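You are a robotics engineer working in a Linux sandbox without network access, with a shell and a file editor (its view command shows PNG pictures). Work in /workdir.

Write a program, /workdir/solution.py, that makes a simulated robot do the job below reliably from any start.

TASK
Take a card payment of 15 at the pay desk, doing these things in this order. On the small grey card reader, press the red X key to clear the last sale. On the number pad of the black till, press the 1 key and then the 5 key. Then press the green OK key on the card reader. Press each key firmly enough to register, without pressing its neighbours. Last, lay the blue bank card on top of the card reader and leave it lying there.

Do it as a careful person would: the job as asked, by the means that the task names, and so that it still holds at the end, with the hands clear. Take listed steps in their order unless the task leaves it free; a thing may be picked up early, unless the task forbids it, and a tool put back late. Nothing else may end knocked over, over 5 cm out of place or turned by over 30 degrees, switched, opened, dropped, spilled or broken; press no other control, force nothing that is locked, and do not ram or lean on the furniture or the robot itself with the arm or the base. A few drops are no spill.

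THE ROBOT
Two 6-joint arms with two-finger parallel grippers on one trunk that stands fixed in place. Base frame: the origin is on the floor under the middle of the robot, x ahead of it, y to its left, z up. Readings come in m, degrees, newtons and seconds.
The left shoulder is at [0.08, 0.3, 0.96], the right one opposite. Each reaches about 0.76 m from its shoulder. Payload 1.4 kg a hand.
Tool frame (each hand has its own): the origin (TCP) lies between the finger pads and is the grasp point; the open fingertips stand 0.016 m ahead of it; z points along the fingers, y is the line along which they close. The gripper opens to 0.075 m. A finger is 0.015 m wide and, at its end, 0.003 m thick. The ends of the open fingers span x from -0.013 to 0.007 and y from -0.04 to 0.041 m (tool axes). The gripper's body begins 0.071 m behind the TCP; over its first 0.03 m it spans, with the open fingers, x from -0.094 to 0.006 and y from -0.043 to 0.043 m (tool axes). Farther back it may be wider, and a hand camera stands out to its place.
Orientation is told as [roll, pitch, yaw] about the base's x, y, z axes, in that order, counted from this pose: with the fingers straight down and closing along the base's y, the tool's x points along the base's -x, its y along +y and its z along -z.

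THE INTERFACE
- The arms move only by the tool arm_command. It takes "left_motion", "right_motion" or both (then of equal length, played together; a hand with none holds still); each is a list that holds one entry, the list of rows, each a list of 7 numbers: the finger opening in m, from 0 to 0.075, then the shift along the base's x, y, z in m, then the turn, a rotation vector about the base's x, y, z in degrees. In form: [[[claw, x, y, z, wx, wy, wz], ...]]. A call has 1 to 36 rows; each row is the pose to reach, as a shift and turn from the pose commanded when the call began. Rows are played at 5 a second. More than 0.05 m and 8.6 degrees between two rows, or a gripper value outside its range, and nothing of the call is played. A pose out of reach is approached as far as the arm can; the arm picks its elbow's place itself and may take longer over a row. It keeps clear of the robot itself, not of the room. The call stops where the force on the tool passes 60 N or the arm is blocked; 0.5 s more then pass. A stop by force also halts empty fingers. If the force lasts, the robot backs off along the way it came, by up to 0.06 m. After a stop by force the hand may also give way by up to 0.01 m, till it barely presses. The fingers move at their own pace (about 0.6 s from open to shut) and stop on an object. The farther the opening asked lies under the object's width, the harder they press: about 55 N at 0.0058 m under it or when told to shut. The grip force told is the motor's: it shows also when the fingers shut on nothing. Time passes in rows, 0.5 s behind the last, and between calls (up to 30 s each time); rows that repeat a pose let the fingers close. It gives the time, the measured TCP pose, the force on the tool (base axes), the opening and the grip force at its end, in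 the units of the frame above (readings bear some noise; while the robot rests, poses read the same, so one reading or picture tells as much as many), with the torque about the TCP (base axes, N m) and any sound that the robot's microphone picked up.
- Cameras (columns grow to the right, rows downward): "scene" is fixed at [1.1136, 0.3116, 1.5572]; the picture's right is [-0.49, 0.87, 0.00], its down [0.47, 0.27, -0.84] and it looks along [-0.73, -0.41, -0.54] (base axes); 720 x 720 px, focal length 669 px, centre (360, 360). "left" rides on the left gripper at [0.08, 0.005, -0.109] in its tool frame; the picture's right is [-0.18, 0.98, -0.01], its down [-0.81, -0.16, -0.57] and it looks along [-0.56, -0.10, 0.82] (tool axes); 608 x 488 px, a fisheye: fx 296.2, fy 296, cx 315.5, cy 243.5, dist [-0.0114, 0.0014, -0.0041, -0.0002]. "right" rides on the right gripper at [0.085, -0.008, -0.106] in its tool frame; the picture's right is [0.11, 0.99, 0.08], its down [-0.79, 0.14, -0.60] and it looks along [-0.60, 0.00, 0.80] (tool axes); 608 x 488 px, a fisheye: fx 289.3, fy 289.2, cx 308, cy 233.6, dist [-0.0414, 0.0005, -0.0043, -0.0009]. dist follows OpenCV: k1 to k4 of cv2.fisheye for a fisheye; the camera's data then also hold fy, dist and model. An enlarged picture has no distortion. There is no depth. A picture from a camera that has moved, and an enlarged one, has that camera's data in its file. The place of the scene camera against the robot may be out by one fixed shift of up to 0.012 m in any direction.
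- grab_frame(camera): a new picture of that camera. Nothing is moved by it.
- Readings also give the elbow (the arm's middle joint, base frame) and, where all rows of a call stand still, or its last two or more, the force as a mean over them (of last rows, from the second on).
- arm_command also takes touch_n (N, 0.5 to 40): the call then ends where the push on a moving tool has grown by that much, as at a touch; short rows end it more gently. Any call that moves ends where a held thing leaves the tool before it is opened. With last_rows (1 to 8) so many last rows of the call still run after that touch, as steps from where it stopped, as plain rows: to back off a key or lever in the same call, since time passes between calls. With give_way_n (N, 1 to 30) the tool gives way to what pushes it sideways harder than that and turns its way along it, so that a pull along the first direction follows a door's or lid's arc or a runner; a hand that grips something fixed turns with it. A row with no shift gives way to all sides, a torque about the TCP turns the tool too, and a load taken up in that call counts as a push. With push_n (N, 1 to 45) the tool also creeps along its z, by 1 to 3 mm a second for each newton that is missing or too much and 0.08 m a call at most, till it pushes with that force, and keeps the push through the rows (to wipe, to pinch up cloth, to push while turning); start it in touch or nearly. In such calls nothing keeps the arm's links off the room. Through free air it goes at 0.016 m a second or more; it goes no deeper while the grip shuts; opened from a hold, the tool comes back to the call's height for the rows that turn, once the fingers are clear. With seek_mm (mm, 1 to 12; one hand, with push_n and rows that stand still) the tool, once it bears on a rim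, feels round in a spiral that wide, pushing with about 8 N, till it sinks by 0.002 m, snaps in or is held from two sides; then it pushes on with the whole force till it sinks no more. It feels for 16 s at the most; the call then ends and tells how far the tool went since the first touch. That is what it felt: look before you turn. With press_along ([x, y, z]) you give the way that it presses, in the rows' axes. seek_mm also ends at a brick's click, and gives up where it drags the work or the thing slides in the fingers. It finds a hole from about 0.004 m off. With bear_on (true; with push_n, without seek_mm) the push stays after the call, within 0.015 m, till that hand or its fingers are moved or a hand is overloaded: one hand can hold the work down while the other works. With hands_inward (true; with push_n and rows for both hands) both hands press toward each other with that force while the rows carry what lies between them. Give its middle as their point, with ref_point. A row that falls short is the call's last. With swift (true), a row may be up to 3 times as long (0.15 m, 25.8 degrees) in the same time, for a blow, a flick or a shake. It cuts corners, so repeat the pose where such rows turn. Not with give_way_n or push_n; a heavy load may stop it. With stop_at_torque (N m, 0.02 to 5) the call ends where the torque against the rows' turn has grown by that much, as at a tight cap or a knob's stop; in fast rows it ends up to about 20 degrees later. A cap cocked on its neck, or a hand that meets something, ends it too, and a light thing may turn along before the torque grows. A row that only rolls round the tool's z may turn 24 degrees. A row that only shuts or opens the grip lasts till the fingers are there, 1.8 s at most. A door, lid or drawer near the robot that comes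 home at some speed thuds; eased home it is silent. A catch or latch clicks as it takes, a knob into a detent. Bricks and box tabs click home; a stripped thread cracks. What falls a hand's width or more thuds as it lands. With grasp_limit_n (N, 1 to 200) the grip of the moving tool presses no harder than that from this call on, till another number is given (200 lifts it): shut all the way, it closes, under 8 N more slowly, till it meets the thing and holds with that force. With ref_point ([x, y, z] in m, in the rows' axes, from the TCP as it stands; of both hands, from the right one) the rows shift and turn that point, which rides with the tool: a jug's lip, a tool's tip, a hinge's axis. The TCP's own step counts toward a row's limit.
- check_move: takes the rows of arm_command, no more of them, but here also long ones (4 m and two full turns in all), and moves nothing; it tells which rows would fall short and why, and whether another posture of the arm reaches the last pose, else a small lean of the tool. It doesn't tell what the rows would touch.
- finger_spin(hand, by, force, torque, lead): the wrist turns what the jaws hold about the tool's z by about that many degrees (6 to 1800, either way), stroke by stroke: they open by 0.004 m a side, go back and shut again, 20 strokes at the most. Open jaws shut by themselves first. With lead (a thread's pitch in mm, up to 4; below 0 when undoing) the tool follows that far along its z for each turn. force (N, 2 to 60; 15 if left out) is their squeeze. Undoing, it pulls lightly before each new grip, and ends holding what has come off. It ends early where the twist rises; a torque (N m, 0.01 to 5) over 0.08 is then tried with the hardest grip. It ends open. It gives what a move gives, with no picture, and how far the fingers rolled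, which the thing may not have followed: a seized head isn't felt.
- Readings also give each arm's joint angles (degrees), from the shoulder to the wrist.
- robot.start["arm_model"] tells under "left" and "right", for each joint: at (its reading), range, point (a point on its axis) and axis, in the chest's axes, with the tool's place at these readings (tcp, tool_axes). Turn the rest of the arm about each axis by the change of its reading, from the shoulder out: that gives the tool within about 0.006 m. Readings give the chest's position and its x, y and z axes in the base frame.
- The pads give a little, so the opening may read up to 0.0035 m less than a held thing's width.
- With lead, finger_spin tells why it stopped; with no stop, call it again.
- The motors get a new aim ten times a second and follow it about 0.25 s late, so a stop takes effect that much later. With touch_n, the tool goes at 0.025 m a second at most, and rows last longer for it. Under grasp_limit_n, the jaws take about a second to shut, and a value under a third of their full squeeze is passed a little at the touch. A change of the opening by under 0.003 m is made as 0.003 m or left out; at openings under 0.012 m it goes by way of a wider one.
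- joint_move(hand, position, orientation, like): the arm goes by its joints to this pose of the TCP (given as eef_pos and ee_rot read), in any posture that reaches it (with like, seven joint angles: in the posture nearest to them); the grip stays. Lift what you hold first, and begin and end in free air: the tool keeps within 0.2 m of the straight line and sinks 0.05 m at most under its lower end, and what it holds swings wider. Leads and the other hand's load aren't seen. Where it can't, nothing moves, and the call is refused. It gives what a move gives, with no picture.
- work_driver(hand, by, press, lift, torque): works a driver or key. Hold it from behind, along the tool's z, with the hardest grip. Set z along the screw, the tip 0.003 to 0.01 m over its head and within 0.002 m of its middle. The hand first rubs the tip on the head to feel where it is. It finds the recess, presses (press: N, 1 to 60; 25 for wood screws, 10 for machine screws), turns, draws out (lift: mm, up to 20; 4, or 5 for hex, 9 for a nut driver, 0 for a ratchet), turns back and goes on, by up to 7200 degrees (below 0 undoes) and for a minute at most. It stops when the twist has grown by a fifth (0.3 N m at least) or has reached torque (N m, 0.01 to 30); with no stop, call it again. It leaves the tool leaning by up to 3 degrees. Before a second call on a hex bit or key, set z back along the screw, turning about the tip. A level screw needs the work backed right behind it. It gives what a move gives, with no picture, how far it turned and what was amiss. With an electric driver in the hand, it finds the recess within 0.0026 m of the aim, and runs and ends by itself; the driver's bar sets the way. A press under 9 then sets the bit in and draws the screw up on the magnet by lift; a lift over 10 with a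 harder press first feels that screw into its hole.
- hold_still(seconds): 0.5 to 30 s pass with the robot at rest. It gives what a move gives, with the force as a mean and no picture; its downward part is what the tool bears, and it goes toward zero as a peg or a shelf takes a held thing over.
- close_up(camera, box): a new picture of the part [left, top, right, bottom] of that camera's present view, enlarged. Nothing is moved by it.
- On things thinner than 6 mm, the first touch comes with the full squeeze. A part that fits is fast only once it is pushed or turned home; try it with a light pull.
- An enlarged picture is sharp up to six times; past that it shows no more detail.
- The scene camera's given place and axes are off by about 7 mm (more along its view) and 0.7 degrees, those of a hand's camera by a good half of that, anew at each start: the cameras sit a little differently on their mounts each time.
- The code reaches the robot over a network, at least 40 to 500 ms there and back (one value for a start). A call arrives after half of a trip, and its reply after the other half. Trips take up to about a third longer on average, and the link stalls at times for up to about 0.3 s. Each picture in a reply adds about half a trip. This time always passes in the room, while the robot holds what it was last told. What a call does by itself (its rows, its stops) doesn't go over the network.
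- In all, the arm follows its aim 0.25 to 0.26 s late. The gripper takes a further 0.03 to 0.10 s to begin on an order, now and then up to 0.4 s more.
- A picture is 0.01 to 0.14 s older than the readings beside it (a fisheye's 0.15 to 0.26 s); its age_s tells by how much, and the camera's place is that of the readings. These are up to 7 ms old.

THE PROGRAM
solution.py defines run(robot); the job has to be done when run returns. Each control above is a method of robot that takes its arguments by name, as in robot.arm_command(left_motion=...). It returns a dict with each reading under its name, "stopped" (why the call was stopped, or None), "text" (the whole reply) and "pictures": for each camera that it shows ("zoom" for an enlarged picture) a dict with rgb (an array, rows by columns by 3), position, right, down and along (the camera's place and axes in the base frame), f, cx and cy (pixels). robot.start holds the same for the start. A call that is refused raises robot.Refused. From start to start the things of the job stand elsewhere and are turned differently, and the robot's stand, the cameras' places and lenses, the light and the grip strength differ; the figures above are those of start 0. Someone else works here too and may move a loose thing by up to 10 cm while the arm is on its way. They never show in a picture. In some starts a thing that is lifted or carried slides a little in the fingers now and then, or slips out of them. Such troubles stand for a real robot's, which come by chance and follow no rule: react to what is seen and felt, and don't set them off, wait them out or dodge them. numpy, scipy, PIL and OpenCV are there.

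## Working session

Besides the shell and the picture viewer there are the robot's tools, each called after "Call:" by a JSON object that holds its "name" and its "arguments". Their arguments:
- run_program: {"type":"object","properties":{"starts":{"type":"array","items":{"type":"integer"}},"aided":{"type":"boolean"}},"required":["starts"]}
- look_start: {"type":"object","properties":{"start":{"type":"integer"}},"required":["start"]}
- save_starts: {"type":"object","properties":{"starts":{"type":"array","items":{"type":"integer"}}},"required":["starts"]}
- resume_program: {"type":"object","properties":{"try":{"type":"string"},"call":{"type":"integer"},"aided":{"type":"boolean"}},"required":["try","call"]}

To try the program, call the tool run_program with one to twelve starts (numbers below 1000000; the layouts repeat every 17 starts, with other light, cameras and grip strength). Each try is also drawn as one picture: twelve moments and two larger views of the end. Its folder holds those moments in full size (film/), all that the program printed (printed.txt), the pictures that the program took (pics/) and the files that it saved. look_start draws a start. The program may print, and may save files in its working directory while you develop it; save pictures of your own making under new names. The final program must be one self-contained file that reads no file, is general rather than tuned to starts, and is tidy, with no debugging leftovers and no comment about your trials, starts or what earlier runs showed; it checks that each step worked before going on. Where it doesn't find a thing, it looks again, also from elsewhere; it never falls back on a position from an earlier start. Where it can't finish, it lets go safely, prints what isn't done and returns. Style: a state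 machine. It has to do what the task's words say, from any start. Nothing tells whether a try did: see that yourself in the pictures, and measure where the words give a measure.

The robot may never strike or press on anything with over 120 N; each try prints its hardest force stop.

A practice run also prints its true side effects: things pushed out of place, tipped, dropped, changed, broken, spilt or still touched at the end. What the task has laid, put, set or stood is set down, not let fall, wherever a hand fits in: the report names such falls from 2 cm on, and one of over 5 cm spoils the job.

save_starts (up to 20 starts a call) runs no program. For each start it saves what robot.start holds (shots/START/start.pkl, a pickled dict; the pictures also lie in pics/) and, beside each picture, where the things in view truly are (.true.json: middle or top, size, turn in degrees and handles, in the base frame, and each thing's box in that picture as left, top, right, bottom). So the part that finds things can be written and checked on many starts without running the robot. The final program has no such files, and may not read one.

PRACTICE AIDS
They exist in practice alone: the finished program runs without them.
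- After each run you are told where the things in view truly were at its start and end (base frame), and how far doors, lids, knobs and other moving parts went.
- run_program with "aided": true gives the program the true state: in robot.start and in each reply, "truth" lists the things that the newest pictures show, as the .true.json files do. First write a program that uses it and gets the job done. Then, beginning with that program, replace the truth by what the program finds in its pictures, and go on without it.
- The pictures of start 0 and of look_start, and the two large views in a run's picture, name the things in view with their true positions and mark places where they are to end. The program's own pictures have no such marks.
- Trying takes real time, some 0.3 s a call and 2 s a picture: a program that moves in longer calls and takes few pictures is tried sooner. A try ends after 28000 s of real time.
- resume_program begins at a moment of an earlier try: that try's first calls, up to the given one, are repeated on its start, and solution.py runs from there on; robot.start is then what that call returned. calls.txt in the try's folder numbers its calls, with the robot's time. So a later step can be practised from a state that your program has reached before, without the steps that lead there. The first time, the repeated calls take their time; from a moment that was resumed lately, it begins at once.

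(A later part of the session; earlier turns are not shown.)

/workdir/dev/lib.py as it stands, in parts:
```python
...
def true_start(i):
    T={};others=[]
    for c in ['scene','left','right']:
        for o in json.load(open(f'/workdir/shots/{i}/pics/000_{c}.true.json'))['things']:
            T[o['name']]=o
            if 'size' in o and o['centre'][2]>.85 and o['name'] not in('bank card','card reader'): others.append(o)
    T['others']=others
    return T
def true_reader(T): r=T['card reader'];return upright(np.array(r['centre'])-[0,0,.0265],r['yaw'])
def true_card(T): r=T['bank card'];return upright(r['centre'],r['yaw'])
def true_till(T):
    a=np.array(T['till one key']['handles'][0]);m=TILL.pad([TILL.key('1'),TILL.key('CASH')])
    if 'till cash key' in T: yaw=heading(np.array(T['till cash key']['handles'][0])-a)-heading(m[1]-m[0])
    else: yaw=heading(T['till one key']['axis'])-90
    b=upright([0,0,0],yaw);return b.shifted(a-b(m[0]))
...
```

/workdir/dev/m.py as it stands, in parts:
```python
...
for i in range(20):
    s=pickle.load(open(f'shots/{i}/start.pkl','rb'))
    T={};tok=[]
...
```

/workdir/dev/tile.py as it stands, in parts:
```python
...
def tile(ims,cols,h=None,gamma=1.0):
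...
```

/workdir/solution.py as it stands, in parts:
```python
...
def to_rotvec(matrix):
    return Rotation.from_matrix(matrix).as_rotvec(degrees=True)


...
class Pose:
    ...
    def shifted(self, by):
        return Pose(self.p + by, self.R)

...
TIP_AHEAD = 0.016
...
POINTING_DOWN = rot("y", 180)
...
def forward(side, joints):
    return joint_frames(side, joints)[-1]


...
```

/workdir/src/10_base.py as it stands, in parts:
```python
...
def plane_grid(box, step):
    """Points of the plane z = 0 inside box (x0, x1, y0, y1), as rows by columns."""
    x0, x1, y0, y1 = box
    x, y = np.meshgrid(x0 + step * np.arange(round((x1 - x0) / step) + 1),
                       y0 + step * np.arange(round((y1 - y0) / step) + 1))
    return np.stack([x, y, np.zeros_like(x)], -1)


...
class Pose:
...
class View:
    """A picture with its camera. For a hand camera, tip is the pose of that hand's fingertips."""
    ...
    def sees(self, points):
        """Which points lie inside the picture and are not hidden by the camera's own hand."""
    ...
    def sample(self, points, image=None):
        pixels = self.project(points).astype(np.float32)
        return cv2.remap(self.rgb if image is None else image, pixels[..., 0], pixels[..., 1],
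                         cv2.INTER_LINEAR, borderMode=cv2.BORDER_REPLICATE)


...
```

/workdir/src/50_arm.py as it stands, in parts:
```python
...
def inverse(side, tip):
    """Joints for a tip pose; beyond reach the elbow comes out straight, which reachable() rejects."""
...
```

```bash
cd /workdir && cat dev/lib.py dev/x1.py dev/t3.py dev/tile.py
```

```text
import glob,pickle,json,sys,time
sys.path.insert(0,'/workdir/dev')
DEBUG={}
for _f in sorted(glob.glob('/workdir/src/[1-9]*.py')): exec(compile(open(_f).read(),_f,'exec'))
from tile import tile
np.set_printoptions(precision=1,suppress=True,linewidth=190)
def true_start(i):
    T={};others=[]
    for c in ['scene','left','right']:
        for o in json.load(open(f'/workdir/shots/{i}/pics/000_{c}.true.json'))['things']:
            T[o['name']]=o
            if 'size' in o and o['centre'][2]>.85 and o['name'] not in('bank card','card reader'): others.append(o)
    T['others']=others
    return T
def true_reader(T): r=T['card reader'];return upright(np.array(r['centre'])-[0,0,.0265],r['yaw'])
def true_card(T): r=T['bank card'];return upright(r['centre'],r['yaw'])
def true_till(T):
    a=np.array(T['till one key']['handles'][0]);m=TILL.pad([TILL.key('1'),TILL.key('CASH')])
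    if 'till cash key' in T: yaw=heading(np.array(T['till cash key']['handles'][0])-a)-heading(m[1]-m[0])
    else: yaw=heading(T['till one key']['axis'])-90
    b=upright([0,0,0],yaw);return b.shifted(a-b(m[0]))
def hand_view(s,shift=np.zeros(3)):
    v=View(s['pic']);v.tip=Pose(s['p']+s['R'][:,2]*.016,s['R']);v.opening=s['w'];v.camera=v.camera.shifted(s['R']@shift);return v
DEBUG={}
import pickle
np.set_printoptions(precision=2,suppress=True,linewidth=190)
class H:
    def __init__(s,robot,side):
        s.robot,s.side,s.r,s.claw=robot,side,robot.start,.075;s.aim=s.q;s.shift=np.zeros(3);s.log=[]
    @property
    def tip(s):
        R=Rotation.from_euler('xyz',s.r[s.side+'_ee_rot'],degrees=True).as_matrix()@POINTING_DOWN
        return Pose(s.r[s.side+'_eef_pos']+R[:,2]*TIP_AHEAD,R)
    @property
    def q(s): return inverse(s.side,s.tip)
    def go(s,q,n=1,hold=0,tag=''):
        n=max(n,int(np.ceil(np.abs(q-s.aim).sum()/7)));a=forward(s.side,s.aim);q0=s.q
        P=[forward(s.side,s.aim+(q-s.aim)*min(i/n,1)) for i in range(1,n+1+hold)];t=[0,0,-TIP_AHEAD]
        s.r=s.robot.arm_command(**{s.side+'_motion':[[[s.claw,*map(float,b(t)-a(t)),*map(float,to_rotvec(b.R@a.R.T))] for b in P]]})
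        s.aim=q;s.log.append((tag,q0,q,s.q,s.r.get(s.side+'_mean force',s.r[s.side+'_contact_force']),s.r[s.side+'_torque']))
    def look(s,box):
        v=View(s.robot.close_up(camera=s.side,box=box)['pictures']['zoom']);v.tip=s.tip;v.opening=s.r[s.side+'_grip_width'];v.camera=v.camera.shifted(v.tip.R@s.shift);return v
def run(robot):
    T={o['name']:o for o in robot.start['truth']};r=T['card reader'];body=upright(np.array(r['centre'])-[0,0,.0265],r['yaw'])
    h=H(robot,'left');side='left'
    h.go(inverse(side,Pose(np.r_[h.tip.p[:2],1.0],POINTING_DOWN)))
    h.claw=.06;h.go(inverse(side,Pose(np.array([.22,.36,1.0]),POINTING_DOWN)),hold=2)
    h.shift,c=camera_shift([h.look([190,130,430,370])]);print(h.shift*1e3,c)
    h.claw=0
    key=body(READER.pad(READER.key('X')));b=heading(key-ARM_BASE[side]);roll=-60
    for dip in range(70,20,-2):
        R=attitude(b+4,dip,roll);q=inverse(side,Pose(key+UP*.04,R))
        if reachable(q) and q[2]>48: break
    print(dip,q);h.go(inverse(side,Pose(key+UP*.06-R[:,2]*.05,R)));h.go(q)
    rng=np.random.default_rng(0)
    for i in range(24):
        h.go(inverse(side,Pose(key+UP*.05+rng.uniform(-1,1,3)*.012,from_rotvec(rng.uniform(-1.5,1.5,3))@R)),n=1+i%3,hold=2,tag='id')
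    for z in(.04,.025,.015,.009,.005):
        v=h.look([170,80,450,360]);g=find_keypad(v,READER,.9,body);body=refine_keypad(v,READER,g);pad=body@READER.pad
        print('corner',(pad.local(h.tip(CORNER))-READER.key('X'))*1e3)
        goal=Pose(pad(READER.key('X')+[-.001,-.001,z])-R@CORNER,R)
        h.go(h.aim+inverse(side,goal)-h.q,n=2,hold=1)
    a0=h.aim;d=inverse(side,goal.shifted(-pad.R[:,2]*.007))-inverse(side,goal);J=jacobian(side,h.q);K=np.array([80,80,80,40,10,10.])
    for f in(0,1,2,3,4.5,6,8,10):
        h.go(a0+d+np.degrees(J@(-pad.R[:,2]*f)/K),n=2,hold=3,tag='press')
        txt=[l for l in h.r['text'].split('\n') if not l.startswith(('left','right','chest','time'))]
        v=h.look([170,80,450,360]);b2=refine_keypad(v,READER,find_keypad(v,READER,.9,body))
        print(f,'read',(pad.local(h.tip(CORNER))-READER.key('X'))*1e3,'seen',None if b2 is None else ((b2@READER.pad).local(h.tip(CORNER))-READER.key('X'))*1e3,'F',pad.R.T@h.r['left_mean force'],[o['now'] for o in h.r['truth'] if 'cancel' in o['name']],txt)
    h.go(a0+inverse(side,goal.shifted(UP*.04))-inverse(side,goal),n=4);print([l for l in h.r['text'].split('\n') if not l.startswith(('left','right','chest','time'))])
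    pickle.dump(h.log,open('log.pkl','wb'))
exec(open('dev/lib.py').read())
np.set_printoptions(precision=2)
import importlib.util;print(importlib.util.find_spec('matplotlib'))
for n in(7,):
    L=pickle.load(open(f'runs/008_start{n}/log.pkl','rb'));prev=None
    for i,(tag,q0,aim,q,F,M) in enumerate(L):
        *fr,tip=joint_frames('left',q);tcp=tip([0,0,-.016]);ax=[f.R[:,'xyz'.index(a)] for f,a in zip(fr,JOINT_AXES)]
        tau=-np.array([a@(np.cross(tcp-f.p,F)+M) for a,f in zip(ax,fr)])
        f=lambda v:' '.join('%5.2f'%x for x in v)
        if i>3 and (i<20 or i>27): print(tag[:2],'dcmd',f((aim-prev)[:4]),'| dq',f((q-q0)[:4]),'| lag',f(aim-q),'| tau',f(tau[:4]))
        prev=aim
import sys,cv2,numpy as np
def tile(ims,cols,h=None,gamma=1.0):
    H=h or max(i.shape[0] for i in ims)
    ims=[cv2.resize(i,None,fx=H/i.shape[0],fy=H/i.shape[0],interpolation=cv2.INTER_AREA) for i in ims]
    W=max(i.shape[1] for i in ims)
    out=np.zeros((H*((len(ims)+cols-1)//cols),W*cols,3),np.uint8)
    for k,i in enumerate(ims):
        if i.ndim==2: i=cv2.cvtColor(i,cv2.COLOR_GRAY2BGR)
        out[k//cols*H:k//cols*H+i.shape[0],k%cols*W:k%cols*W+i.shape[1]]=i[:H]
    return (255*(out/255.)**gamma).astype(np.uint8)
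if __name__=='__main__':
    cols,h,g=int(sys.argv[1]),int(sys.argv[2]),float(sys.argv[3])
    ims=[]
    for f in sys.argv[4:]:
        i=cv2.imread(f); cv2.putText(i,'/'.join(f.split('/')[-3::2])[:-4],(4,20),0,.7,(0,255,255),2); ims.append(i)
    cv2.imwrite('/workdir/dev/t.png',tile(ims,cols,h,g))
```

View /workdir/start0/pics/000_scene.png

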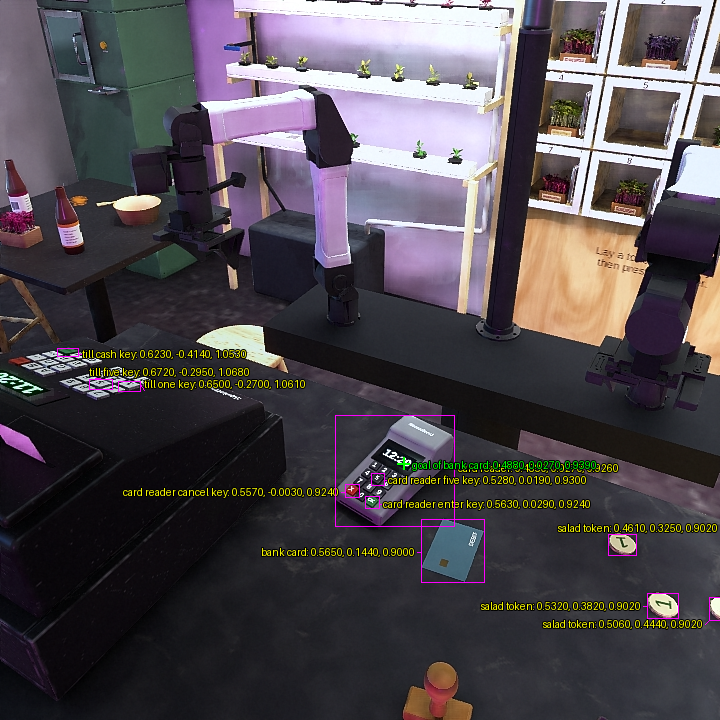

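```bash
cd /workdir && python3 dev/t3.py; python3 - <<'E'
exec(open('dev/lib.py').read())
np.set_printoptions(precision=3)
for i in range(17):
    T=true_start(i)
    r=true_reader(T);c=true_card(T);t=true_till(T)
    print(i,'reader',r.p,round(r.yaw),'card',c.p,round(c.yaw),'till',t.p,round(t.yaw))
T=true_start(0)
for k,v in T.items():
    if k!='others': print(k,{a:b for a,b in v.items() if a not in('name','box')})
E
```

```text
None
id dcmd -0.35  2.38 -4.16  2.73 | dq -0.24  2.41 -3.21  1.95 | lag -0.15  0.74 -0.32  0.01 -0.16 -0.09 | tau  0.15 -1.80 -2.72 -2.27
id dcmd  0.77  2.06 -6.95  4.86 | dq  0.38  1.38 -5.43  3.74 | lag  0.24  1.43 -1.84  1.13  0.19  0.47 | tau  0.50 -1.65 -2.63 -2.40
id dcmd -1.40  3.84 -7.90  4.24 | dq -1.01  4.84 -9.80  5.46 | lag -0.15  0.43  0.06 -0.10 -0.00 -0.45 | tau  0.28 -1.69 -2.65 -2.72
id dcmd  1.09 -9.42 21.22 -12.37 | dq  0.70 -7.86 20.41 -11.60 | lag  0.23 -1.13  0.87 -0.87 -0.34  0.23 | tau -0.06  1.32  2.75  2.44
id dcmd -0.99  5.94 -16.41 10.51 | dq -0.45  4.17 -15.23  9.48 | lag -0.30  0.64 -0.31  0.16  0.53  0.29 | tau -0.04 -1.62 -2.59 -2.51
id dcmd  0.44 -2.69 10.08 -7.88 | dq  0.14 -1.20  9.47 -7.37 | lag  0.00 -0.85  0.31 -0.35 -0.06  0.41 | tau -0.36  1.07  2.28  2.17
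id dcmd  1.76  0.36 -5.05  4.86 | dq  1.48 -0.55 -3.17  3.35 | lag  0.29  0.06 -1.56  1.16 -0.39  0.27 | tau -0.05  0.71  1.73  1.79
id dcmd -2.23 -2.48  7.71 -6.28 | dq -1.65 -1.19  5.46 -4.44 | lag -0.29 -1.22  0.69 -0.68  0.27 -0.09 | tau -0.78  1.36  2.85  2.65
id dcmd  2.34 -0.05 -2.77  4.81 | dq  1.82 -0.92 -0.89  3.40 | lag  0.23 -0.36 -1.19  0.74 -0.50  0.12 | tau  0.16 -0.89 -0.49 -0.04
id dcmd -2.49 -1.71  5.51 -5.80 | dq -2.10 -0.93  3.63 -4.53 | lag -0.17 -1.14  0.69 -0.53  0.17 -0.09 | tau -0.51  1.11  2.38  2.16
id dcmd  0.05 -0.05  2.07 -1.80 | dq  0.07 -0.53  2.94 -2.35 | lag -0.18 -0.67 -0.18  0.03  0.32 -0.52 | tau -0.41  0.79  2.22  2.10
id dcmd  2.47  0.05 -1.86  2.82 | dq  2.12 -0.03 -2.34  2.75 | lag  0.17 -0.59  0.30  0.09 -0.17 -0.07 | tau  0.47 -0.71 -0.78 -0.49
id dcmd -0.35  2.32 -4.91  2.54 | dq -0.09  1.13 -4.52  2.73 | lag -0.08  0.60 -0.09 -0.10  0.34  0.06 | tau  0.54 -1.51 -2.90 -2.66
id dcmd -1.37  6.10 -12.39  6.01 | dq -1.27  6.31 -12.52  5.91 | lag -0.18  0.39  0.05 -0.00  0.22 -0.13 | tau -0.41  0.33  0.21  0.08
id dcmd  0.37 -8.28 15.51 -8.50 | dq  0.08 -6.66 14.82 -7.73 | lag  0.11 -1.23  0.74 -0.78  0.17  0.33 | tau -0.02  0.91  2.17  2.07
id dcmd  0.57  8.39 -12.28  6.48 | dq  0.44  5.54 -9.44  4.50 | lag  0.24  1.62 -2.10  1.21  0.13 -0.07 | tau  0.40 -1.69 -2.72 -2.52
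 dcmd  1.37  7.56 -14.57  6.62 | dq  0.97  7.12 -13.92  7.10 | lag  0.24  0.60  0.12 -0.76 -0.31  0.09 | tau  0.17  0.92  0.24 -0.40
 dcmd  0.24  1.58 -0.66 -1.62 | dq  0.39 -0.10  2.20 -3.49 | lag  0.09  2.28 -2.74  1.11 -0.07 -0.13 | tau -0.07  0.74  0.33 -0.06
 dcmd -0.36 -5.42 13.64 -7.53 | dq -0.09 -3.64 12.96 -7.79 | lag -0.19  0.50 -2.05  1.37  0.27 -0.49 | tau -0.66  0.55  1.40  1.70
 dcmd -0.34 -3.93  6.78 -3.68 | dq -0.36 -2.58  4.79 -2.09 | lag -0.16 -0.85 -0.07 -0.22  0.07 -0.30 | tau -0.48 -0.28  0.02  0.22
 dcmd -0.04 -2.59  5.34 -3.70 | dq -0.11 -2.01  4.07 -3.10 | lag -0.09 -1.43  1.20 -0.82 -0.07 -0.09 | tau -0.28  1.18  2.64  2.78
pr dcmd -0.10 -0.67  2.84 -2.17 | dq -0.10 -0.57  2.40 -1.83 | lag -0.09 -1.53  1.64 -1.16 -0.07 -0.09 | tau -0.46  0.83  1.63  1.58
pr dcmd -0.05  0.41  0.26  0.17 | dq -0.05 -0.66  1.54 -1.01 | lag -0.10 -0.46  0.35  0.02 -0.07  0.01 | tau -0.62  1.66  2.58  2.24
pr dcmd -0.05  0.41  0.26  0.17 | dq  0.01 -0.08  0.42 -0.26 | lag -0.16  0.02  0.19  0.44  0.04 -0.07 | tau -0.50  1.72  2.21  1.75
pr dcmd -0.05  0.41  0.26  0.17 | dq  0.02  0.18 -0.67  0.45 | lag -0.23  0.25  1.12  0.17  0.02 -0.03 | tau -0.37  0.93  0.88  0.57
pr dcmd -0.08  0.61  0.39  0.25 | dq -0.10 -0.45  1.35 -0.82 | lag -0.21  1.30  0.16  1.24 -0.01  0.21 | tau -0.51  1.89  1.48  0.69
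pr dcmd -0.08  0.61  0.39  0.25 | dq  0.03  0.20 -0.21  0.14 | lag -0.33  1.71  0.76  1.35  0.11  0.38 | tau -0.25  1.03 -0.29 -1.02
pr dcmd -0.11  0.81  0.52  0.34 | dq -0.03  0.14 -0.07 -0.03 | lag -0.41  2.38  1.34  1.73  0.18  0.39 | tau -0.24  1.86 -0.02 -1.19
pr dcmd -0.11  0.81  0.52  0.34 | dq  0.02  0.26 -0.40  0.23 | lag -0.54  2.94  2.26  1.84  0.34  0.40 | tau -0.91  4.15  2.33  0.37
 dcmd  0.65  5.32 -31.37 17.71 | dq  0.04  7.39 -26.07 18.25 | lag  0.07  0.87 -3.04  1.30 -0.20 -0.13 | tau  0.36  0.45  0.08 -0.24
0 reader [0.488 0.027 0.9  ] 79 card [0.565 0.144 0.9  ] -175 till [ 0.625 -0.293  0.9  ] -92
1 reader [0.449 0.065 0.895] -112 card [0.521 0.287 0.895] -110 till [ 0.577 -0.34   0.895] -93
2 reader [0.63  0.099 0.903] 166 card [0.449 0.159 0.903] -23 till [ 0.593 -0.226  0.903] -93
3 reader [0.572 0.172 0.892] -142 card [0.416 0.238 0.892] 22 till [ 0.618 -0.303  0.892] -94
4 reader [0.5   0.089 0.899] -116 card [0.536 0.246 0.899] 80 till [ 0.611 -0.327  0.899] -96
5 reader [0.61  0.073 0.893] -145 card [0.532 0.21  0.893] -163 till [ 0.654 -0.337  0.893] -85
6 reader [0.466 0.124 0.896] 171 card [0.332 0.304 0.896] -164 till [ 0.637 -0.238  0.896] -84
7 reader [0.568 0.225 0.899] 138 card [0.437 0.247 0.899] -177 till [ 0.611 -0.322  0.899] -93
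8 reader [0.586 0.111 0.891] 3 card [0.458 0.302 0.891] 158 till [ 0.641 -0.283  0.891] -88
9 reader [0.582 0.034 0.898] -167 card [0.497 0.232 0.898] -16 till [ 0.621 -0.282  0.898] -97
10 reader [ 0.497 -0.066  0.902] -55 card [0.411 0.172 0.902] -65 till [ 0.658 -0.308  0.902] -82
11 reader [0.549 0.275 0.91 ] 49 card [0.43  0.422 0.91 ] 125 till [ 0.658 -0.121  0.91 ] -84
12 reader [0.638 0.124 0.893] 172 card [0.479 0.206 0.893] -139 till [ 0.648 -0.23   0.893] -90
13 reader [0.61  0.062 0.91 ] -100 card [0.46 0.07 0.91] 8 till [ 0.638 -0.338  0.91 ] -92
14 reader [0.613 0.101 0.905] -22 card [0.555 0.282 0.905] -10 till [ 0.632 -0.301  0.905] -95
15 reader [0.703 0.072 0.892] -150 card [0.411 0.258 0.892] 166 till [ 0.611 -0.211  0.892] -94
16 reader [0.549 0.277 0.906] -129 card [0.347 0.547 0.906] -117 till [ 0.625 -0.028  0.906] -86
card reader cancel key {'centre': [0.557, -0.003, 0.924], 'handles': [[0.557, -0.003, 0.926]], 'moves': 'slides', 'axis': [-0.18, 0.04, -0.98], 'now': -0.0, 'shut_open': [0.0, 0.002]}
till one key {'centre': [0.65, -0.27, 1.061], 'handles': [[0.649, -0.27, 1.062]], 'moves': 'slides', 'axis': [0.3, -0.01, -0.95], 'now': -0.0, 'shut_open': [0.0, 0.002]}
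till five key {'centre': [0.672, -0.295, 1.068], 'handles': [[0.672, -0.295, 1.07]], 'moves': 'slides', 'axis': [0.3, -0.01, -0.95], 'now': -0.0, 'shut_open': [0.0, 0.002]}
card reader enter key {'centre': [0.563, 0.029, 0.924], 'handles': [[0.564, 0.029, 0.926]], 'moves': 'slides', 'axis': [-0.18, 0.04, -0.98], 'now': -0.0, 'shut_open': [0.0, 0.002]}
bank card {'centre': [0.565, 0.144, 0.9], 'size': [0.086, 0.054, 0.001], 'yaw': -175.0, 'tilt': 0, 'foot_top_z': [0.9, 0.9]}
card reader {'centre': [0.488, 0.027, 0.926], 'size': [0.08, 0.17, 0.053], 'yaw': 79.0, 'tilt': 0, 'foot_top_z': [0.9, 0.953]}
salad token {'centre': [0.428, 0.629, 0.902], 'size': [0.032, 0.032, 0.005], 'yaw': -131.0, 'tilt': 0, 'foot_top_z': [0.9, 0.905]}
card reader five key {'centre': [0.528, 0.019, 0.93], 'handles': [[0.529, 0.019, 0.932]], 'moves': 'slides', 'axis': [-0.18, 0.04, -0.98], 'now': -0.0, 'shut_open': [0.0, 0.002]}
till cash key {'centre': [0.623, -0.414, 1.053], 'handles': [[0.622, -0.414, 1.055]], 'moves': 'slides', 'axis': [0.3, -0.01, -0.95], 'now': -0.0, 'shut_open': [0.0, 0.002]}
index card {'centre': [0.603, 0.526, 0.901], 'size': [0.127, 0.076, 0.002], 'yaw': -46.0, 'tilt': 0, 'foot_top_z': [0.9, 0.902]}
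```

```bash
cd /workdir && python3 - <<'E'
exec(open('dev/lib.py').read())
np.set_printoptions(precision=2)
S=pickle.load(open('runs/005_start7/S.pkl','rb'))
for s in S:
    q=np.array(s['q']);tip=Pose(s['p']+s['R'][:,2]*.016,s['R'])
    qi=inverse(s['side'],tip)
    print(s['tag'],q,qi)
print(S[0]['p'])
st=pickle.load(open('shots/0/start.pkl','rb'))
print(json.dumps(st['arm_model']['left'])[:1500])
E
tail -5 runs/008_start7/calls.txt; ls runs/008_start7
```

```text
finger [  0.1 -16.1   0.  109.8  86.6  90.   -0.1] [ -0.13 -16.19 109.87  86.62   0.     0.07]
finger [  0.2 -16.2   0.  109.9  86.4  90.    0. ] [ -0.16 -16.3  109.96  86.44   0.     0.04]
finger [  0.2 -16.2   0.  109.9  86.4  90.    0. ] [ -0.22 -16.25 109.99  86.46   0.     0.08]
finger [ -0.3 -15.9   0.  109.8  86.2  89.8  -0.2] [ -0.31 -15.98 109.86  86.13   0.2   -0.21]
finger [ -0.6 -15.9   0.  109.8  86.2  89.7  -0.4] [ -0.57 -15.89 109.79  86.2    0.3   -0.47]
finger [ -0.2 -15.9   0.  109.8  86.2  90.   -0.1] [ -0.23 -15.91 109.78  86.23  -0.    -0.13]
look [16.1 -6.6  0.  73.5 83.1 90.   0.3] [-16.12  -6.65  73.56  83.09  -0.04  -0.28]
lookz [16.1 -6.6  0.  73.5 83.1 90.   0.3] [-16.12  -6.65  73.56  83.09  -0.04  -0.28]
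cancel [-0.8 39.2  0.  47.2 65.1 90.3 89.7] [  0.81  39.2   47.21  65.09   0.25 -89.62]
cancel [-1.5 42.4  0.  56.2 53.3 90.1 89.9] [  1.52  42.34  56.25  53.31   0.03 -89.85]
enter [  5.7  40.2   0.   42.   75.6  90.  -89.9] [-5.67 40.28 41.88 75.64  0.06 89.84]
enter [  5.6  42.1   0.   53.9  61.6  90.  -90.2] [-5.62 42.06 53.9  61.54  0.02 90.21]
tlook [ 8.   6.9  0.  46.9 82.2 90.1 -0.1] [ 8.01  6.97 46.81 82.22 -0.17 -0.14]
tlookz [ 8.   6.9  0.  46.9 82.2 90.1 -0.1] [ 8.01  6.97 46.81 82.22 -0.17 -0.14]
tlookz [  6.5 -12.7   0.   80.5  65.5  99.5 108.5] [  6.48 -12.72  80.48  65.57  -9.53 108.55]
five [ -6.4  27.4   0.   48.1  56.1  90.5 100.8] [ -6.43  27.47  48.04  56.13  -0.5  100.77]
five [ -6.7  32.4   0.   52.8  45.9  89.8 100.1] [ -6.68  32.32  52.97  45.75   0.18 100.07]
[0.21 0.3  1.02]
{"at": [0.32, 4.81, 0.0, 87.34, 86.69, 90.35, -0.28], "range": [[-148.0, 173.0], [-88.0, 118.0], [0.0, 0.0], [2.0, 175.0], [-88.0, 88.0], [2.0, 178.0], [-118.0, 118.0]], "point": [[0.06, 0.3, -0.0409], [0.08, 0.2999, 0.0], [0.08, 0.2999, 0.0], [0.1021, 0.2997, 0.2631], [0.3492, 0.2983, 0.3138], [0.3902, 0.2981, 0.2406], [0.3514, 0.2986, 0.2045]], "axis": [[0.0, 0.0, -1.0], [0.0056, 1.0, 0.0], [0.0, 0.0, 0.0], [0.0056, 1.0, 0.0], [0.0056, 1.0, 0.0], [0.9998, -0.0056, 0.0202], [-0.0202, -0.0059, 0.9998]], "slides": [false, false, false, false, false, false, false], "tcp": [0.3101, 0.2998, 0.0727], "tool_axes": [[-0.9997, 0.0105, -0.0201], [0.0104, 0.9999, 0.0061], [0.0202, 0.0059, -0.9998]]}
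52 82.4 s arm_command
53 82.5 s close_up
54 84.7 s arm_command
55 84.8 s close_up
56 87.8 s arm_command
calls.txt
film
film.png
log.pkl
pics
printed.txt
solution.py
```

```bash
cd /workdir && cat > dev/x2.py <<'E'
DEBUG={}
import pickle
np.set_printoptions(precision=2,suppress=True,linewidth=190)
class H:
    def __init__(s,robot,side):
        s.robot,s.side,s.r,s.claw=robot,side,robot.start,.075;s.aim=s.q;s.shift=np.zeros(3);s.log=[]
    @property
    def tip(s):
        R=Rotation.from_euler('xyz',s.r[s.side+'_ee_rot'],degrees=True).as_matrix()@POINTING_DOWN
        return Pose(s.r[s.side+'_eef_pos']+R[:,2]*TIP_AHEAD,R)
    @property
    def q(s): return inverse(s.side,s.tip)
    def go(s,q,n=1,hold=0,tag='',**kw):
        n=max(n,int(np.ceil(np.abs(q-s.aim).sum()/7)));a=forward(s.side,s.aim);q0=s.q
        P=[forward(s.side,s.aim+(q-s.aim)*min(i/n,1)) for i in range(1,n+1+hold)];t=[0,0,-TIP_AHEAD]
        s.r=s.robot.arm_command(**{s.side+'_motion':[[[s.claw,*map(float,b(t)-a(t)),*map(float,to_rotvec(b.R@a.R.T))] for b in P]]},**kw)
        s.aim=q;s.log.append((tag,q0,q,s.q,s.r.get(s.side+'_mean force',s.r[s.side+'_contact_force']),s.r[s.side+'_torque'],s.r['time'],s.r['text']))
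def run(robot):
    h=H(robot,'left');side='left'
    h.go(inverse(side,Pose(np.r_[h.tip.p[:2],1.0],POINTING_DOWN)))
    h.claw=0
    for q in (np.array([0,35,50,62,0,-70.]),np.array([0,22,75,55,0,-70.])):
        h.go(q,tag='go')
        for i in range(3): h.go(q,n=2,tag='still')
        for j,d,n in((1,.3,6),(1,-.3,7),(3,.5,5),(3,-.5,6),(2,.5,5),(2,-.5,6)):
            for i in range(n): h.go(h.aim+np.eye(6)[j]*d,n=2,tag=f'j{j}')
        for d in ([0,0,-.003],[0,0,.003],[-.003,0,0],[.003,0,0]):
            for i in range(5): h.go(inverse(side,forward(side,h.aim).shifted(d)),n=3,tag='cart')
    pickle.dump(h.log,open('log.pkl','wb'))
E
cat src/[1235]0*.py dev/x2.py > solution.py
python3 - <<'E'
exec(open('dev/lib.py').read())
np.set_printoptions(precision=3)
for q in (np.array([0,35,50,62,0,-70.]),np.array([0,22,75,55,0,-70.])): print(forward('left',q).p)
E
```

```text
[0.597 0.259 1.034]
[0.536 0.259 1.001]
```

Call:
{"name": "run_program", "arguments": {"starts": [0], "aided": true}}

```text
start 0: the program ran to its end; ended at 134 s after 119 calls; force stops 0; side effects: none; picture: runs/009_start0/film.png
truly, at the start (base frame, m): card reader cancel key middle [0.557, -0.003, 0.924], slid to -0.0 (shut 0.0, open 0.002); till one key middle [0.65, -0.27, 1.061], slid to -0.0 (shut 0.0, open 0.002); till five key middle [0.672, -0.295, 1.068], slid to -0.0 (shut 0.0, open 0.002); card reader enter key middle [0.563, 0.029, 0.924], slid to -0.0 (shut 0.0, open 0.002); bank card middle [0.565, 0.144, 0.9], turned -175.0 degrees; card reader middle [0.488, 0.027, 0.926], turned 79.0 degrees; salad token middle [0.461, 0.325, 0.902], turned -66.0 degrees; salad token middle [0.532, 0.382, 0.902], turned -169.0 degrees; salad token middle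 [0.506, 0.444, 0.902], turned -104.0 degrees; salad token middle [0.506, 0.517, 0.902], turned -148.0 degrees; card reader five key middle [0.528, 0.019, 0.93], slid to -0.0 (shut 0.0, open 0.002); salad token middle [0.428, 0.629, 0.902], turned -131.0 degrees; till cash key middle [0.623, -0.414, 1.053], slid to -0.0 (shut 0.0, open 0.002); index card middle [0.603, 0.526, 0.901], turned -46.0 degrees
truly, at the end (base frame, m): card reader cancel key middle [0.557, -0.003, 0.924], slid to -0.0 (shut 0.0, open 0.002); till one key middle [0.65, -0.27, 1.061], slid to -0.0 (shut 0.0, open 0.002); till five key middle [0.672, -0.295, 1.068], slid to -0.0 (shut 0.0, open 0.002); card reader enter key middle [0.563, 0.029, 0.924], slid to -0.0 (shut 0.0, open 0.002); bank card middle [0.565, 0.144, 0.9], turned -175.0 degrees; card reader middle [0.488, 0.027, 0.926], turned 79.0 degrees; salad token middle [0.461, 0.325, 0.902], turned -66.0 degrees; salad token middle [0.532, 0.382, 0.902], turned -169.0 degrees; salad token middle [0.506, 0.444, 0.902], turned -104.0 degrees; card reader five key middle [0.528, 0.019, 0.93], slid to -0.0 (shut 0.0, open 0.002); rubber stamp middle [0.769, 0.209, 0.939], turned -80.0 degrees; salad token middle [0.506, 0.517, 0.902], turned -148.0 degrees; ink pad middle [0.782, 0.387, 0.908], turned -100.0 degrees; index card middle [0.603, 0.526, 0.901], turned -46.0 degrees; till cash key middle [0.623, -0.414, 1.053], slid to -0.0 (shut 0.0, open 0.002); salad token middle [0.428, 0.629, 0.902], turned -131.0 degrees
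truly, parts that move: card reader cancel key slides from 0 (shut) to 2 (open) mm: -0 at the start, -0 to -0 on the way, -0 at the end; till one key slides from 0 (shut) to 2 (open) mm: -0 at the start, -0 to -0 on the way, -0 at the end; till five key slides from 0 (shut) to 2 (open) mm: -0 at the start, -0 to -0 on the way, -0 at the end; card reader enter key slides from 0 (shut) to 2 (open) mm: -0 at the start, -0 to -0 on the way, -0 at the end; card reader five key slides from 0 (shut) to 2 (open) mm: -0 at the start, -0 to -0 on the way, -0 at the end; till cash key slides from 0 (shut) to 2 (open) mm: -0 at the start, -0 to -0 on the way, -0 at the end
```

```bash
cd /workdir && cat > dev/t3.py <<'E'
exec(open('dev/lib.py').read())
L=pickle.load(open(sys.argv[1]+'/log.pkl','rb'));prev=None
a,b=int(sys.argv[2]),int(sys.argv[3])
for i,(tag,q0,aim,q,F,M,t,txt) in enumerate(L):
    f=lambda v,p=1:' '.join('%.*f'%(p,x) for x in v)
    e=(forward('left',q).p-forward('left',aim).p)*1e3
    if a<=i<b: print(tag[:2],'dq',f((q-q0)[1:4]),'|lag',f((aim-q)[1:4]),'|e',f(e[::2]),'|F',f(F[::2],0))
    prev=aim
E
python3 dev/t3.py runs/009_start0 1 119
```

```text
go dq 29.5 -39.6 -22.3 |lag 0.7 -0.8 -0.0 |e -3.2 0.8 |F -0 1
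st dq -0.0 0.1 -0.1 |lag 0.7 -0.9 0.1 |e -3.2 0.6 |F -4 -2
st dq 0.0 0.0 0.0 |lag 0.7 -0.9 0.1 |e -3.2 0.6 |F -4 -2
st dq 0.0 0.0 0.0 |lag 0.7 -0.9 0.1 |e -3.2 0.6 |F -4 -2
j1 dq 0.5 -0.7 0.1 |lag 0.5 -0.3 -0.0 |e -1.5 2.7 |F -7 -4
j1 dq 0.0 0.3 -0.4 |lag 0.8 -0.5 0.3 |e -1.1 4.6 |F 1 2
j1 dq 1.1 -0.9 0.7 |lag -0.0 0.4 -0.3 |e -0.4 1.2 |F -8 -4
j1 dq 0.1 0.4 -0.3 |lag 0.1 -0.1 -0.1 |e -0.6 0.5 |F 4 2
j1 dq 0.1 0.5 -0.5 |lag 0.3 -0.6 0.4 |e -0.4 0.2 |F 3 2
j1 dq 0.3 -0.6 0.7 |lag 0.3 0.1 -0.2 |e -1.3 3.0 |F -6 -2
j1 dq -0.1 0.1 -0.1 |lag 0.2 -0.1 -0.1 |e -0.8 0.9 |F 5 2
j1 dq -0.1 0.8 -0.8 |lag -0.0 -0.9 0.7 |e 0.3 -4.3 |F -6 -4
j1 dq 0.0 -0.7 0.5 |lag -0.4 -0.2 0.1 |e 0.4 -4.2 |F -2 -1
j1 dq -0.2 -0.2 -0.1 |lag -0.5 0.0 0.3 |e 1.6 -3.9 |F 0 -1
j1 dq -0.2 0.3 -0.1 |lag -0.6 -0.3 0.4 |e 1.4 -6.6 |F 7 2
j1 dq -0.3 -0.0 0.3 |lag -0.6 -0.2 0.1 |e 0.6 -6.8 |F 12 6
j1 dq -0.0 0.0 0.1 |lag -0.9 -0.3 0.0 |e 0.6 -9.6 |F 5 1
j3 dq -0.3 0.1 0.3 |lag -0.6 -0.3 0.2 |e 0.7 -7.1 |F 8 3
j3 dq -0.3 0.5 0.1 |lag -0.3 -0.8 0.6 |e 0.9 -6.7 |F -6 -4
j3 dq 0.0 -0.7 1.2 |lag -0.3 -0.1 -0.0 |e 0.2 -3.5 |F -1 -3
j3 dq -0.1 0.5 -0.1 |lag -0.3 -0.6 0.6 |e 1.3 -4.8 |F 6 3
j3 dq 0.0 -0.6 1.0 |lag -0.3 0.1 0.1 |e 1.0 -2.3 |F 3 2
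j3 dq -0.0 0.1 -0.1 |lag -0.3 -0.0 -0.2 |e -0.6 -3.3 |F 2 1
j3 dq -0.0 -0.7 -0.3 |lag -0.3 0.7 -0.4 |e 0.4 0.9 |F 3 3
j3 dq -0.0 0.7 -0.9 |lag -0.3 -0.0 -0.0 |e 0.1 -2.5 |F 5 2
j3 dq -0.1 -0.1 -0.3 |lag -0.2 0.0 -0.2 |e -0.6 -2.0 |F 2 1
j3 dq -0.0 0.0 -0.0 |lag -0.2 -0.0 -0.7 |e -2.6 -3.2 |F -1 -1
j3 dq -0.0 0.1 -1.1 |lag -0.2 -0.1 -0.2 |e -0.8 -2.8 |F 4 2
j2 dq -0.0 0.4 -0.0 |lag -0.1 -0.0 -0.1 |e -0.4 -1.7 |F 4 2
j2 dq 0.0 1.0 -0.5 |lag -0.2 -0.5 0.4 |e 0.5 -4.2 |F -7 -4
j2 dq 0.1 -0.0 0.2 |lag -0.3 -0.0 0.2 |e 1.1 -2.3 |F 5 2
j2 dq 0.0 0.7 0.1 |lag -0.3 -0.2 0.1 |e 0.1 -3.9 |F -1 -2
j2 dq -0.0 0.3 -0.0 |lag -0.3 0.0 0.1 |e 0.8 -2.1 |F 5 2
j2 dq -0.0 0.0 0.0 |lag -0.2 -0.5 0.1 |e -0.8 -5.0 |F -8 -5
j2 dq 0.0 -0.4 -0.2 |lag -0.3 -0.6 0.3 |e -0.3 -5.8 |F -4 -3
j2 dq -0.1 -1.5 0.5 |lag -0.2 0.4 -0.2 |e 0.5 0.3 |F 3 2
j2 dq -0.1 -0.0 -0.2 |lag -0.1 -0.1 0.0 |e -0.0 -1.7 |F -10 -5
j2 dq -0.0 -0.9 -0.0 |lag -0.1 0.3 0.0 |e 1.0 1.0 |F 1 1
j2 dq 0.0 -0.9 0.4 |lag -0.2 0.7 -0.4 |e 0.4 2.0 |F 9 6
ca dq 0.1 1.8 -0.9 |lag -0.6 0.2 -0.4 |e -0.2 -5.0 |F 9 4
ca dq -0.2 1.1 -0.7 |lag -0.7 0.3 -0.6 |e -0.8 -5.7 |F 7 2
ca dq -0.1 1.1 -1.1 |lag -0.8 0.4 -0.4 |e 0.3 -6.0 |F 6 3
ca dq -0.3 1.0 -0.6 |lag -0.9 0.6 -0.7 |e -0.2 -5.8 |F 8 3
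ca dq -0.0 1.0 -0.9 |lag -1.1 0.7 -0.6 |e 0.7 -6.7 |F 7 3
ca dq -0.0 0.1 -0.0 |lag -0.8 -0.5 0.3 |e 0.6 -9.7 |F 3 0
ca dq -0.0 -1.4 0.8 |lag -0.5 -0.3 0.4 |e 1.3 -5.3 |F -2 -3
ca dq -0.0 -1.2 0.9 |lag -0.1 -0.3 0.4 |e 0.7 -2.3 |F -3 -2
ca dq -0.2 -0.7 0.6 |lag 0.4 -0.8 0.7 |e 0.2 -0.6 |F -7 -4
ca dq 0.1 -1.8 1.4 |lag 0.6 -0.4 0.3 |e -0.7 3.3 |F -6 -4
ca dq 0.0 0.8 -0.1 |lag -0.5 0.5 -0.3 |e 0.8 -1.9 |F 4 2
ca dq -0.6 1.8 -0.6 |lag -0.9 0.3 -0.3 |e 0.7 -6.7 |F 7 3
ca dq -1.1 1.5 -0.4 |lag -0.8 0.3 -0.4 |e 0.1 -5.8 |F 7 3
ca dq -0.8 1.5 -0.5 |lag -0.9 0.3 -0.4 |e 0.2 -6.7 |F 7 3
ca dq -1.2 2.0 -0.9 |lag -0.5 -0.3 -0.0 |e -0.3 -6.8 |F 8 4
ca dq 0.1 -0.9 0.1 |lag 0.3 -0.8 0.4 |e -1.1 -2.0 |F -5 -3
ca dq 0.3 -1.4 0.3 |lag 0.9 -0.9 0.7 |e -1.1 3.6 |F -6 -4
ca dq 1.1 -1.8 0.8 |lag 0.7 -0.7 0.5 |e -0.9 3.5 |F -7 -4
ca dq 0.9 -1.4 0.4 |lag 0.8 -0.8 0.6 |e -0.8 3.7 |F -6 -3
ca dq 1.2 -1.9 0.8 |lag 0.7 -0.6 0.5 |e -0.7 3.5 |F -8 -4
go dq -11.0 24.1 -5.4 |lag -1.0 0.8 -0.6 |e 1.0 -3.8 |F 1 -2
st dq 0.0 -0.0 0.0 |lag -1.0 0.8 -0.6 |e 1.0 -3.7 |F 4 1
st dq 0.0 0.0 0.0 |lag -1.0 0.8 -0.6 |e 1.0 -3.7 |F 4 1
st dq 0.0 0.0 0.0 |lag -1.0 0.8 -0.6 |e 1.0 -3.7 |F 4 1
j1 dq 0.0 0.5 -0.4 |lag -0.7 0.4 -0.2 |e 0.8 -4.0 |F 1 0
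j1 dq -0.1 0.7 -0.4 |lag -0.4 -0.3 0.2 |e -0.2 -4.4 |F -4 -3
j1 dq -0.0 -0.4 0.5 |lag -0.1 0.1 -0.3 |e -1.1 -0.6 |F -4 -1
j1 dq -0.0 -0.0 -0.2 |lag 0.3 0.1 -0.1 |e -0.5 2.3 |F 6 3
j1 dq 0.1 0.5 -0.4 |lag 0.4 -0.4 0.3 |e -0.6 1.4 |F -1 -0
j1 dq 0.1 0.0 0.1 |lag 0.6 -0.5 0.2 |e -1.2 2.7 |F 1 0
j1 dq 0.2 -0.3 0.2 |lag 0.2 -0.1 0.0 |e -0.6 0.8 |F -0 -0
j1 dq -0.2 0.0 0.0 |lag 0.1 -0.2 -0.0 |e -0.9 -0.2 |F 4 2
j1 dq 0.1 -0.1 -0.2 |lag -0.3 -0.0 0.2 |e 0.9 -2.0 |F 3 1
j1 dq 0.0 -0.0 0.0 |lag -0.6 -0.0 0.2 |e 1.0 -4.4 |F 2 1
j1 dq -0.1 0.0 0.1 |lag -0.8 -0.0 0.1 |e 0.8 -6.3 |F 4 1
j1 dq -0.6 0.2 -0.1 |lag -0.5 -0.3 0.3 |e 0.4 -4.9 |F 4 1
j1 dq -0.0 -0.0 0.1 |lag -0.8 -0.2 0.1 |e 0.2 -7.3 |F -2 -3
j3 dq -0.2 -0.0 0.5 |lag -0.5 -0.2 0.2 |e 0.3 -5.3 |F -5 -3
j3 dq -0.0 -0.0 0.5 |lag -0.5 -0.2 0.2 |e 0.4 -4.7 |F 3 -0
j3 dq -0.1 0.1 0.3 |lag -0.4 -0.3 0.4 |e 0.6 -4.9 |F 1 -1
j3 dq -0.0 -0.1 0.4 |lag -0.4 -0.3 0.5 |e 1.2 -4.0 |F 4 1
j3 dq -0.1 0.4 0.0 |lag -0.3 -0.6 0.9 |e 1.7 -4.8 |F 8 3
j3 dq -0.0 0.0 0.1 |lag -0.3 -0.7 0.3 |e -0.9 -5.7 |F 3 1
j3 dq 0.1 -0.1 -0.1 |lag -0.3 -0.5 -0.0 |e -2.0 -6.0 |F -3 -2
j3 dq -0.0 -0.4 -0.2 |lag -0.3 -0.2 -0.3 |e -1.9 -4.1 |F 7 2
j3 dq -0.0 0.2 -1.0 |lag -0.3 -0.3 0.2 |e -0.4 -4.1 |F 3 1
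j3 dq 0.0 -0.1 -0.3 |lag -0.3 -0.3 -0.0 |e -0.8 -3.9 |F 5 2
j3 dq -0.1 0.1 -0.5 |lag -0.2 -0.4 -0.0 |e -1.4 -4.3 |F 1 -0
j2 dq -0.0 0.4 -0.2 |lag -0.2 -0.3 0.2 |e -0.4 -3.2 |F 1 1
j2 dq 0.1 0.3 0.0 |lag -0.3 -0.1 0.1 |e 0.3 -2.8 |F 1 1
j2 dq -0.1 0.3 -0.2 |lag -0.2 0.1 0.3 |e 2.0 -0.5 |F 4 3
j2 dq 0.0 0.6 0.1 |lag -0.2 0.0 0.3 |e 1.1 -1.5 |F -2 -2
j2 dq 0.1 0.2 0.2 |lag -0.3 0.3 0.1 |e 1.7 -0.3 |F -3 -2
j2 dq -0.0 -0.2 0.3 |lag -0.3 -0.0 -0.2 |e -0.9 -2.6 |F 1 -1
j2 dq 0.0 -0.3 -0.2 |lag -0.3 -0.2 -0.0 |e -0.8 -3.6 |F -5 -2
j2 dq -0.2 -0.0 -0.2 |lag -0.1 -0.7 0.1 |e -2.1 -5.1 |F -0 -2
j2 dq 0.0 -0.8 0.2 |lag -0.1 -0.4 -0.0 |e -1.6 -3.7 |F -3 -3
j2 dq 0.1 -0.1 -0.3 |lag -0.2 -0.8 0.3 |e -1.5 -5.9 |F -2 -1
j2 dq -0.1 -0.8 0.2 |lag -0.1 -0.5 0.1 |e -1.5 -4.0 |F 3 0
ca dq 0.0 0.1 -0.2 |lag -0.2 0.2 -0.5 |e -0.9 -1.1 |F 1 1
ca dq 0.0 0.7 -0.8 |lag -0.4 0.4 -0.4 |e 0.1 -1.1 |F 3 2
ca dq -0.0 1.1 -0.9 |lag -0.4 0.1 -0.1 |e -0.0 -2.8 |F 1 1
ca dq -0.0 0.6 -0.4 |lag -0.4 0.3 -0.5 |e -0.7 -2.6 |F 3 2
ca dq 0.1 0.7 -0.7 |lag -0.6 0.3 -0.5 |e -0.5 -3.7 |F -2 -0
ca dq -0.1 0.1 -0.1 |lag -0.5 -0.6 0.4 |e -0.5 -6.4 |F -1 -2
ca dq 0.0 -0.4 0.4 |lag -0.4 -0.9 0.6 |e -0.6 -7.5 |F -2 -3
ca dq 0.0 -1.1 0.9 |lag -0.4 -0.6 0.5 |e 0.1 -5.5 |F -1 -2
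ca dq -0.1 -0.9 0.7 |lag -0.2 -0.5 0.5 |e 0.2 -3.8 |F -2 -2
ca dq 0.0 -0.8 0.8 |lag -0.1 -0.5 0.4 |e -0.1 -3.4 |F -2 -2
ca dq -0.1 0.2 0.1 |lag -0.7 0.3 0.0 |e 1.6 -4.1 |F 5 2
ca dq -0.8 1.2 -0.1 |lag -0.7 0.1 -0.2 |e 0.1 -5.1 |F 5 2
ca dq -0.6 0.7 -0.1 |lag -0.8 0.3 -0.3 |e 0.5 -4.6 |F 8 3
ca dq -0.4 0.5 -0.0 |lag -1.1 0.8 -0.6 |e 1.2 -4.5 |F 5 2
ca dq -0.9 1.1 -0.4 |lag -0.9 0.6 -0.4 |e 0.9 -4.2 |F 4 3
ca dq 0.1 -0.1 0.1 |lag -0.3 -0.3 -0.3 |e -2.0 -4.6 |F -3 -2
ca dq -0.1 -0.4 -0.1 |lag 0.5 -0.9 0.1 |e -3.3 -1.7 |F -4 -2
ca dq 0.6 -1.3 0.1 |lag 0.6 -0.6 0.3 |e -1.8 1.7 |F -8 -4
ca dq 0.6 -0.7 0.0 |lag 0.8 -0.9 0.5 |e -1.9 1.5 |F -5 -3
ca dq 0.9 -1.2 0.2 |lag 0.7 -0.7 0.6 |e -0.9 1.7 |F -9 -4
```

```bash
cd /workdir && python3 - <<'E'
exec(open('dev/lib.py').read())
ims=[]
for i in range(20):
    T=true_start(i);st=pickle.load(open(f'shots/{i}/start.pkl','rb'))
    v=View(st['pictures']['scene']);c=true_card(T)
    g=plane_grid((-.75,.3,-.8,-.2),.0025);P=np.stack([-g[...,1],-g[...,0],g[...,2]+c.p[2]],-1)
    im=(v.sample(P)*v.sees(P)[...,None]).astype(np.uint8)[...,::-1].copy()
    cv2.putText(im,str(i),(4,16),0,.5,(0,255,255),1);ims.append(im)
    ins=v.sample(c(plane_grid((-.02,.02,-.01,.01),.002))).reshape(-1,3)
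    out=v.sample(c(plane_grid((-.09,.09,-.08,.08),.004))).reshape(-1,3)
    print(i,np.median(ins,0),np.median(out,0),v.sees(c.p),end=' | ')
cv2.imwrite('dev/t.png',tile(ims,4,None,.7))
E
```

```text
0 [ 71.9 104.4 120.6] [46.1 45.3 52.1] True | 1 [30.1 27.4 26.9] [32.9 29.8 28.2] True | 2 [126.1 171.1 210.5] [75.3 68.4 81.2] True | 3 [ 89.5 121.8 137.2] [44.5 37.9 40. ] True | 4 [ 88.1 112.4 143.9] [54.4 49.1 54. ] True | 5 [ 77.9 100.  134.8] [37.8 33.5 41. ] True | 6 [60.9 84.5 96.2] [42.5 38.6 41.7] True | 7 [ 70.3  95.  108.6] [70.  70.  71.2] True | 8 [47.5 41.2 45.5] [48.9 41.5 46.6] True | 9 [ 68.   94.5 119.1] [51.4 49.  52.9] True | 10 [123.6 145.  186.5] [71.7 61.9 78.7] True | 11 [ 82.2  99.9 109. ] [49.8 44.8 45.8] True | 12 [103.1 138.  180.2] [59.8 55.1 65. ] True | 13 [114.2 145.2 178. ] [59.  54.3 61.4] True | 14 [63.9 77.1 93.8] [39.7 28.1 28.7] True | 15 [ 96.2 115.8 149.9] [69.2 60.9 63.5] True | 16 [157.5 178.5 203.7] [111.4  99.6 103.4] True | 17 [59.8 80.  97.8] [37.  30.5 35.8] True | 18 [ 93.7 132.2 161.4] [61.8 56.  63. ] True | 19 [ 90.6 115.8 128.6] [56.9 47.  50.1] True | 
```

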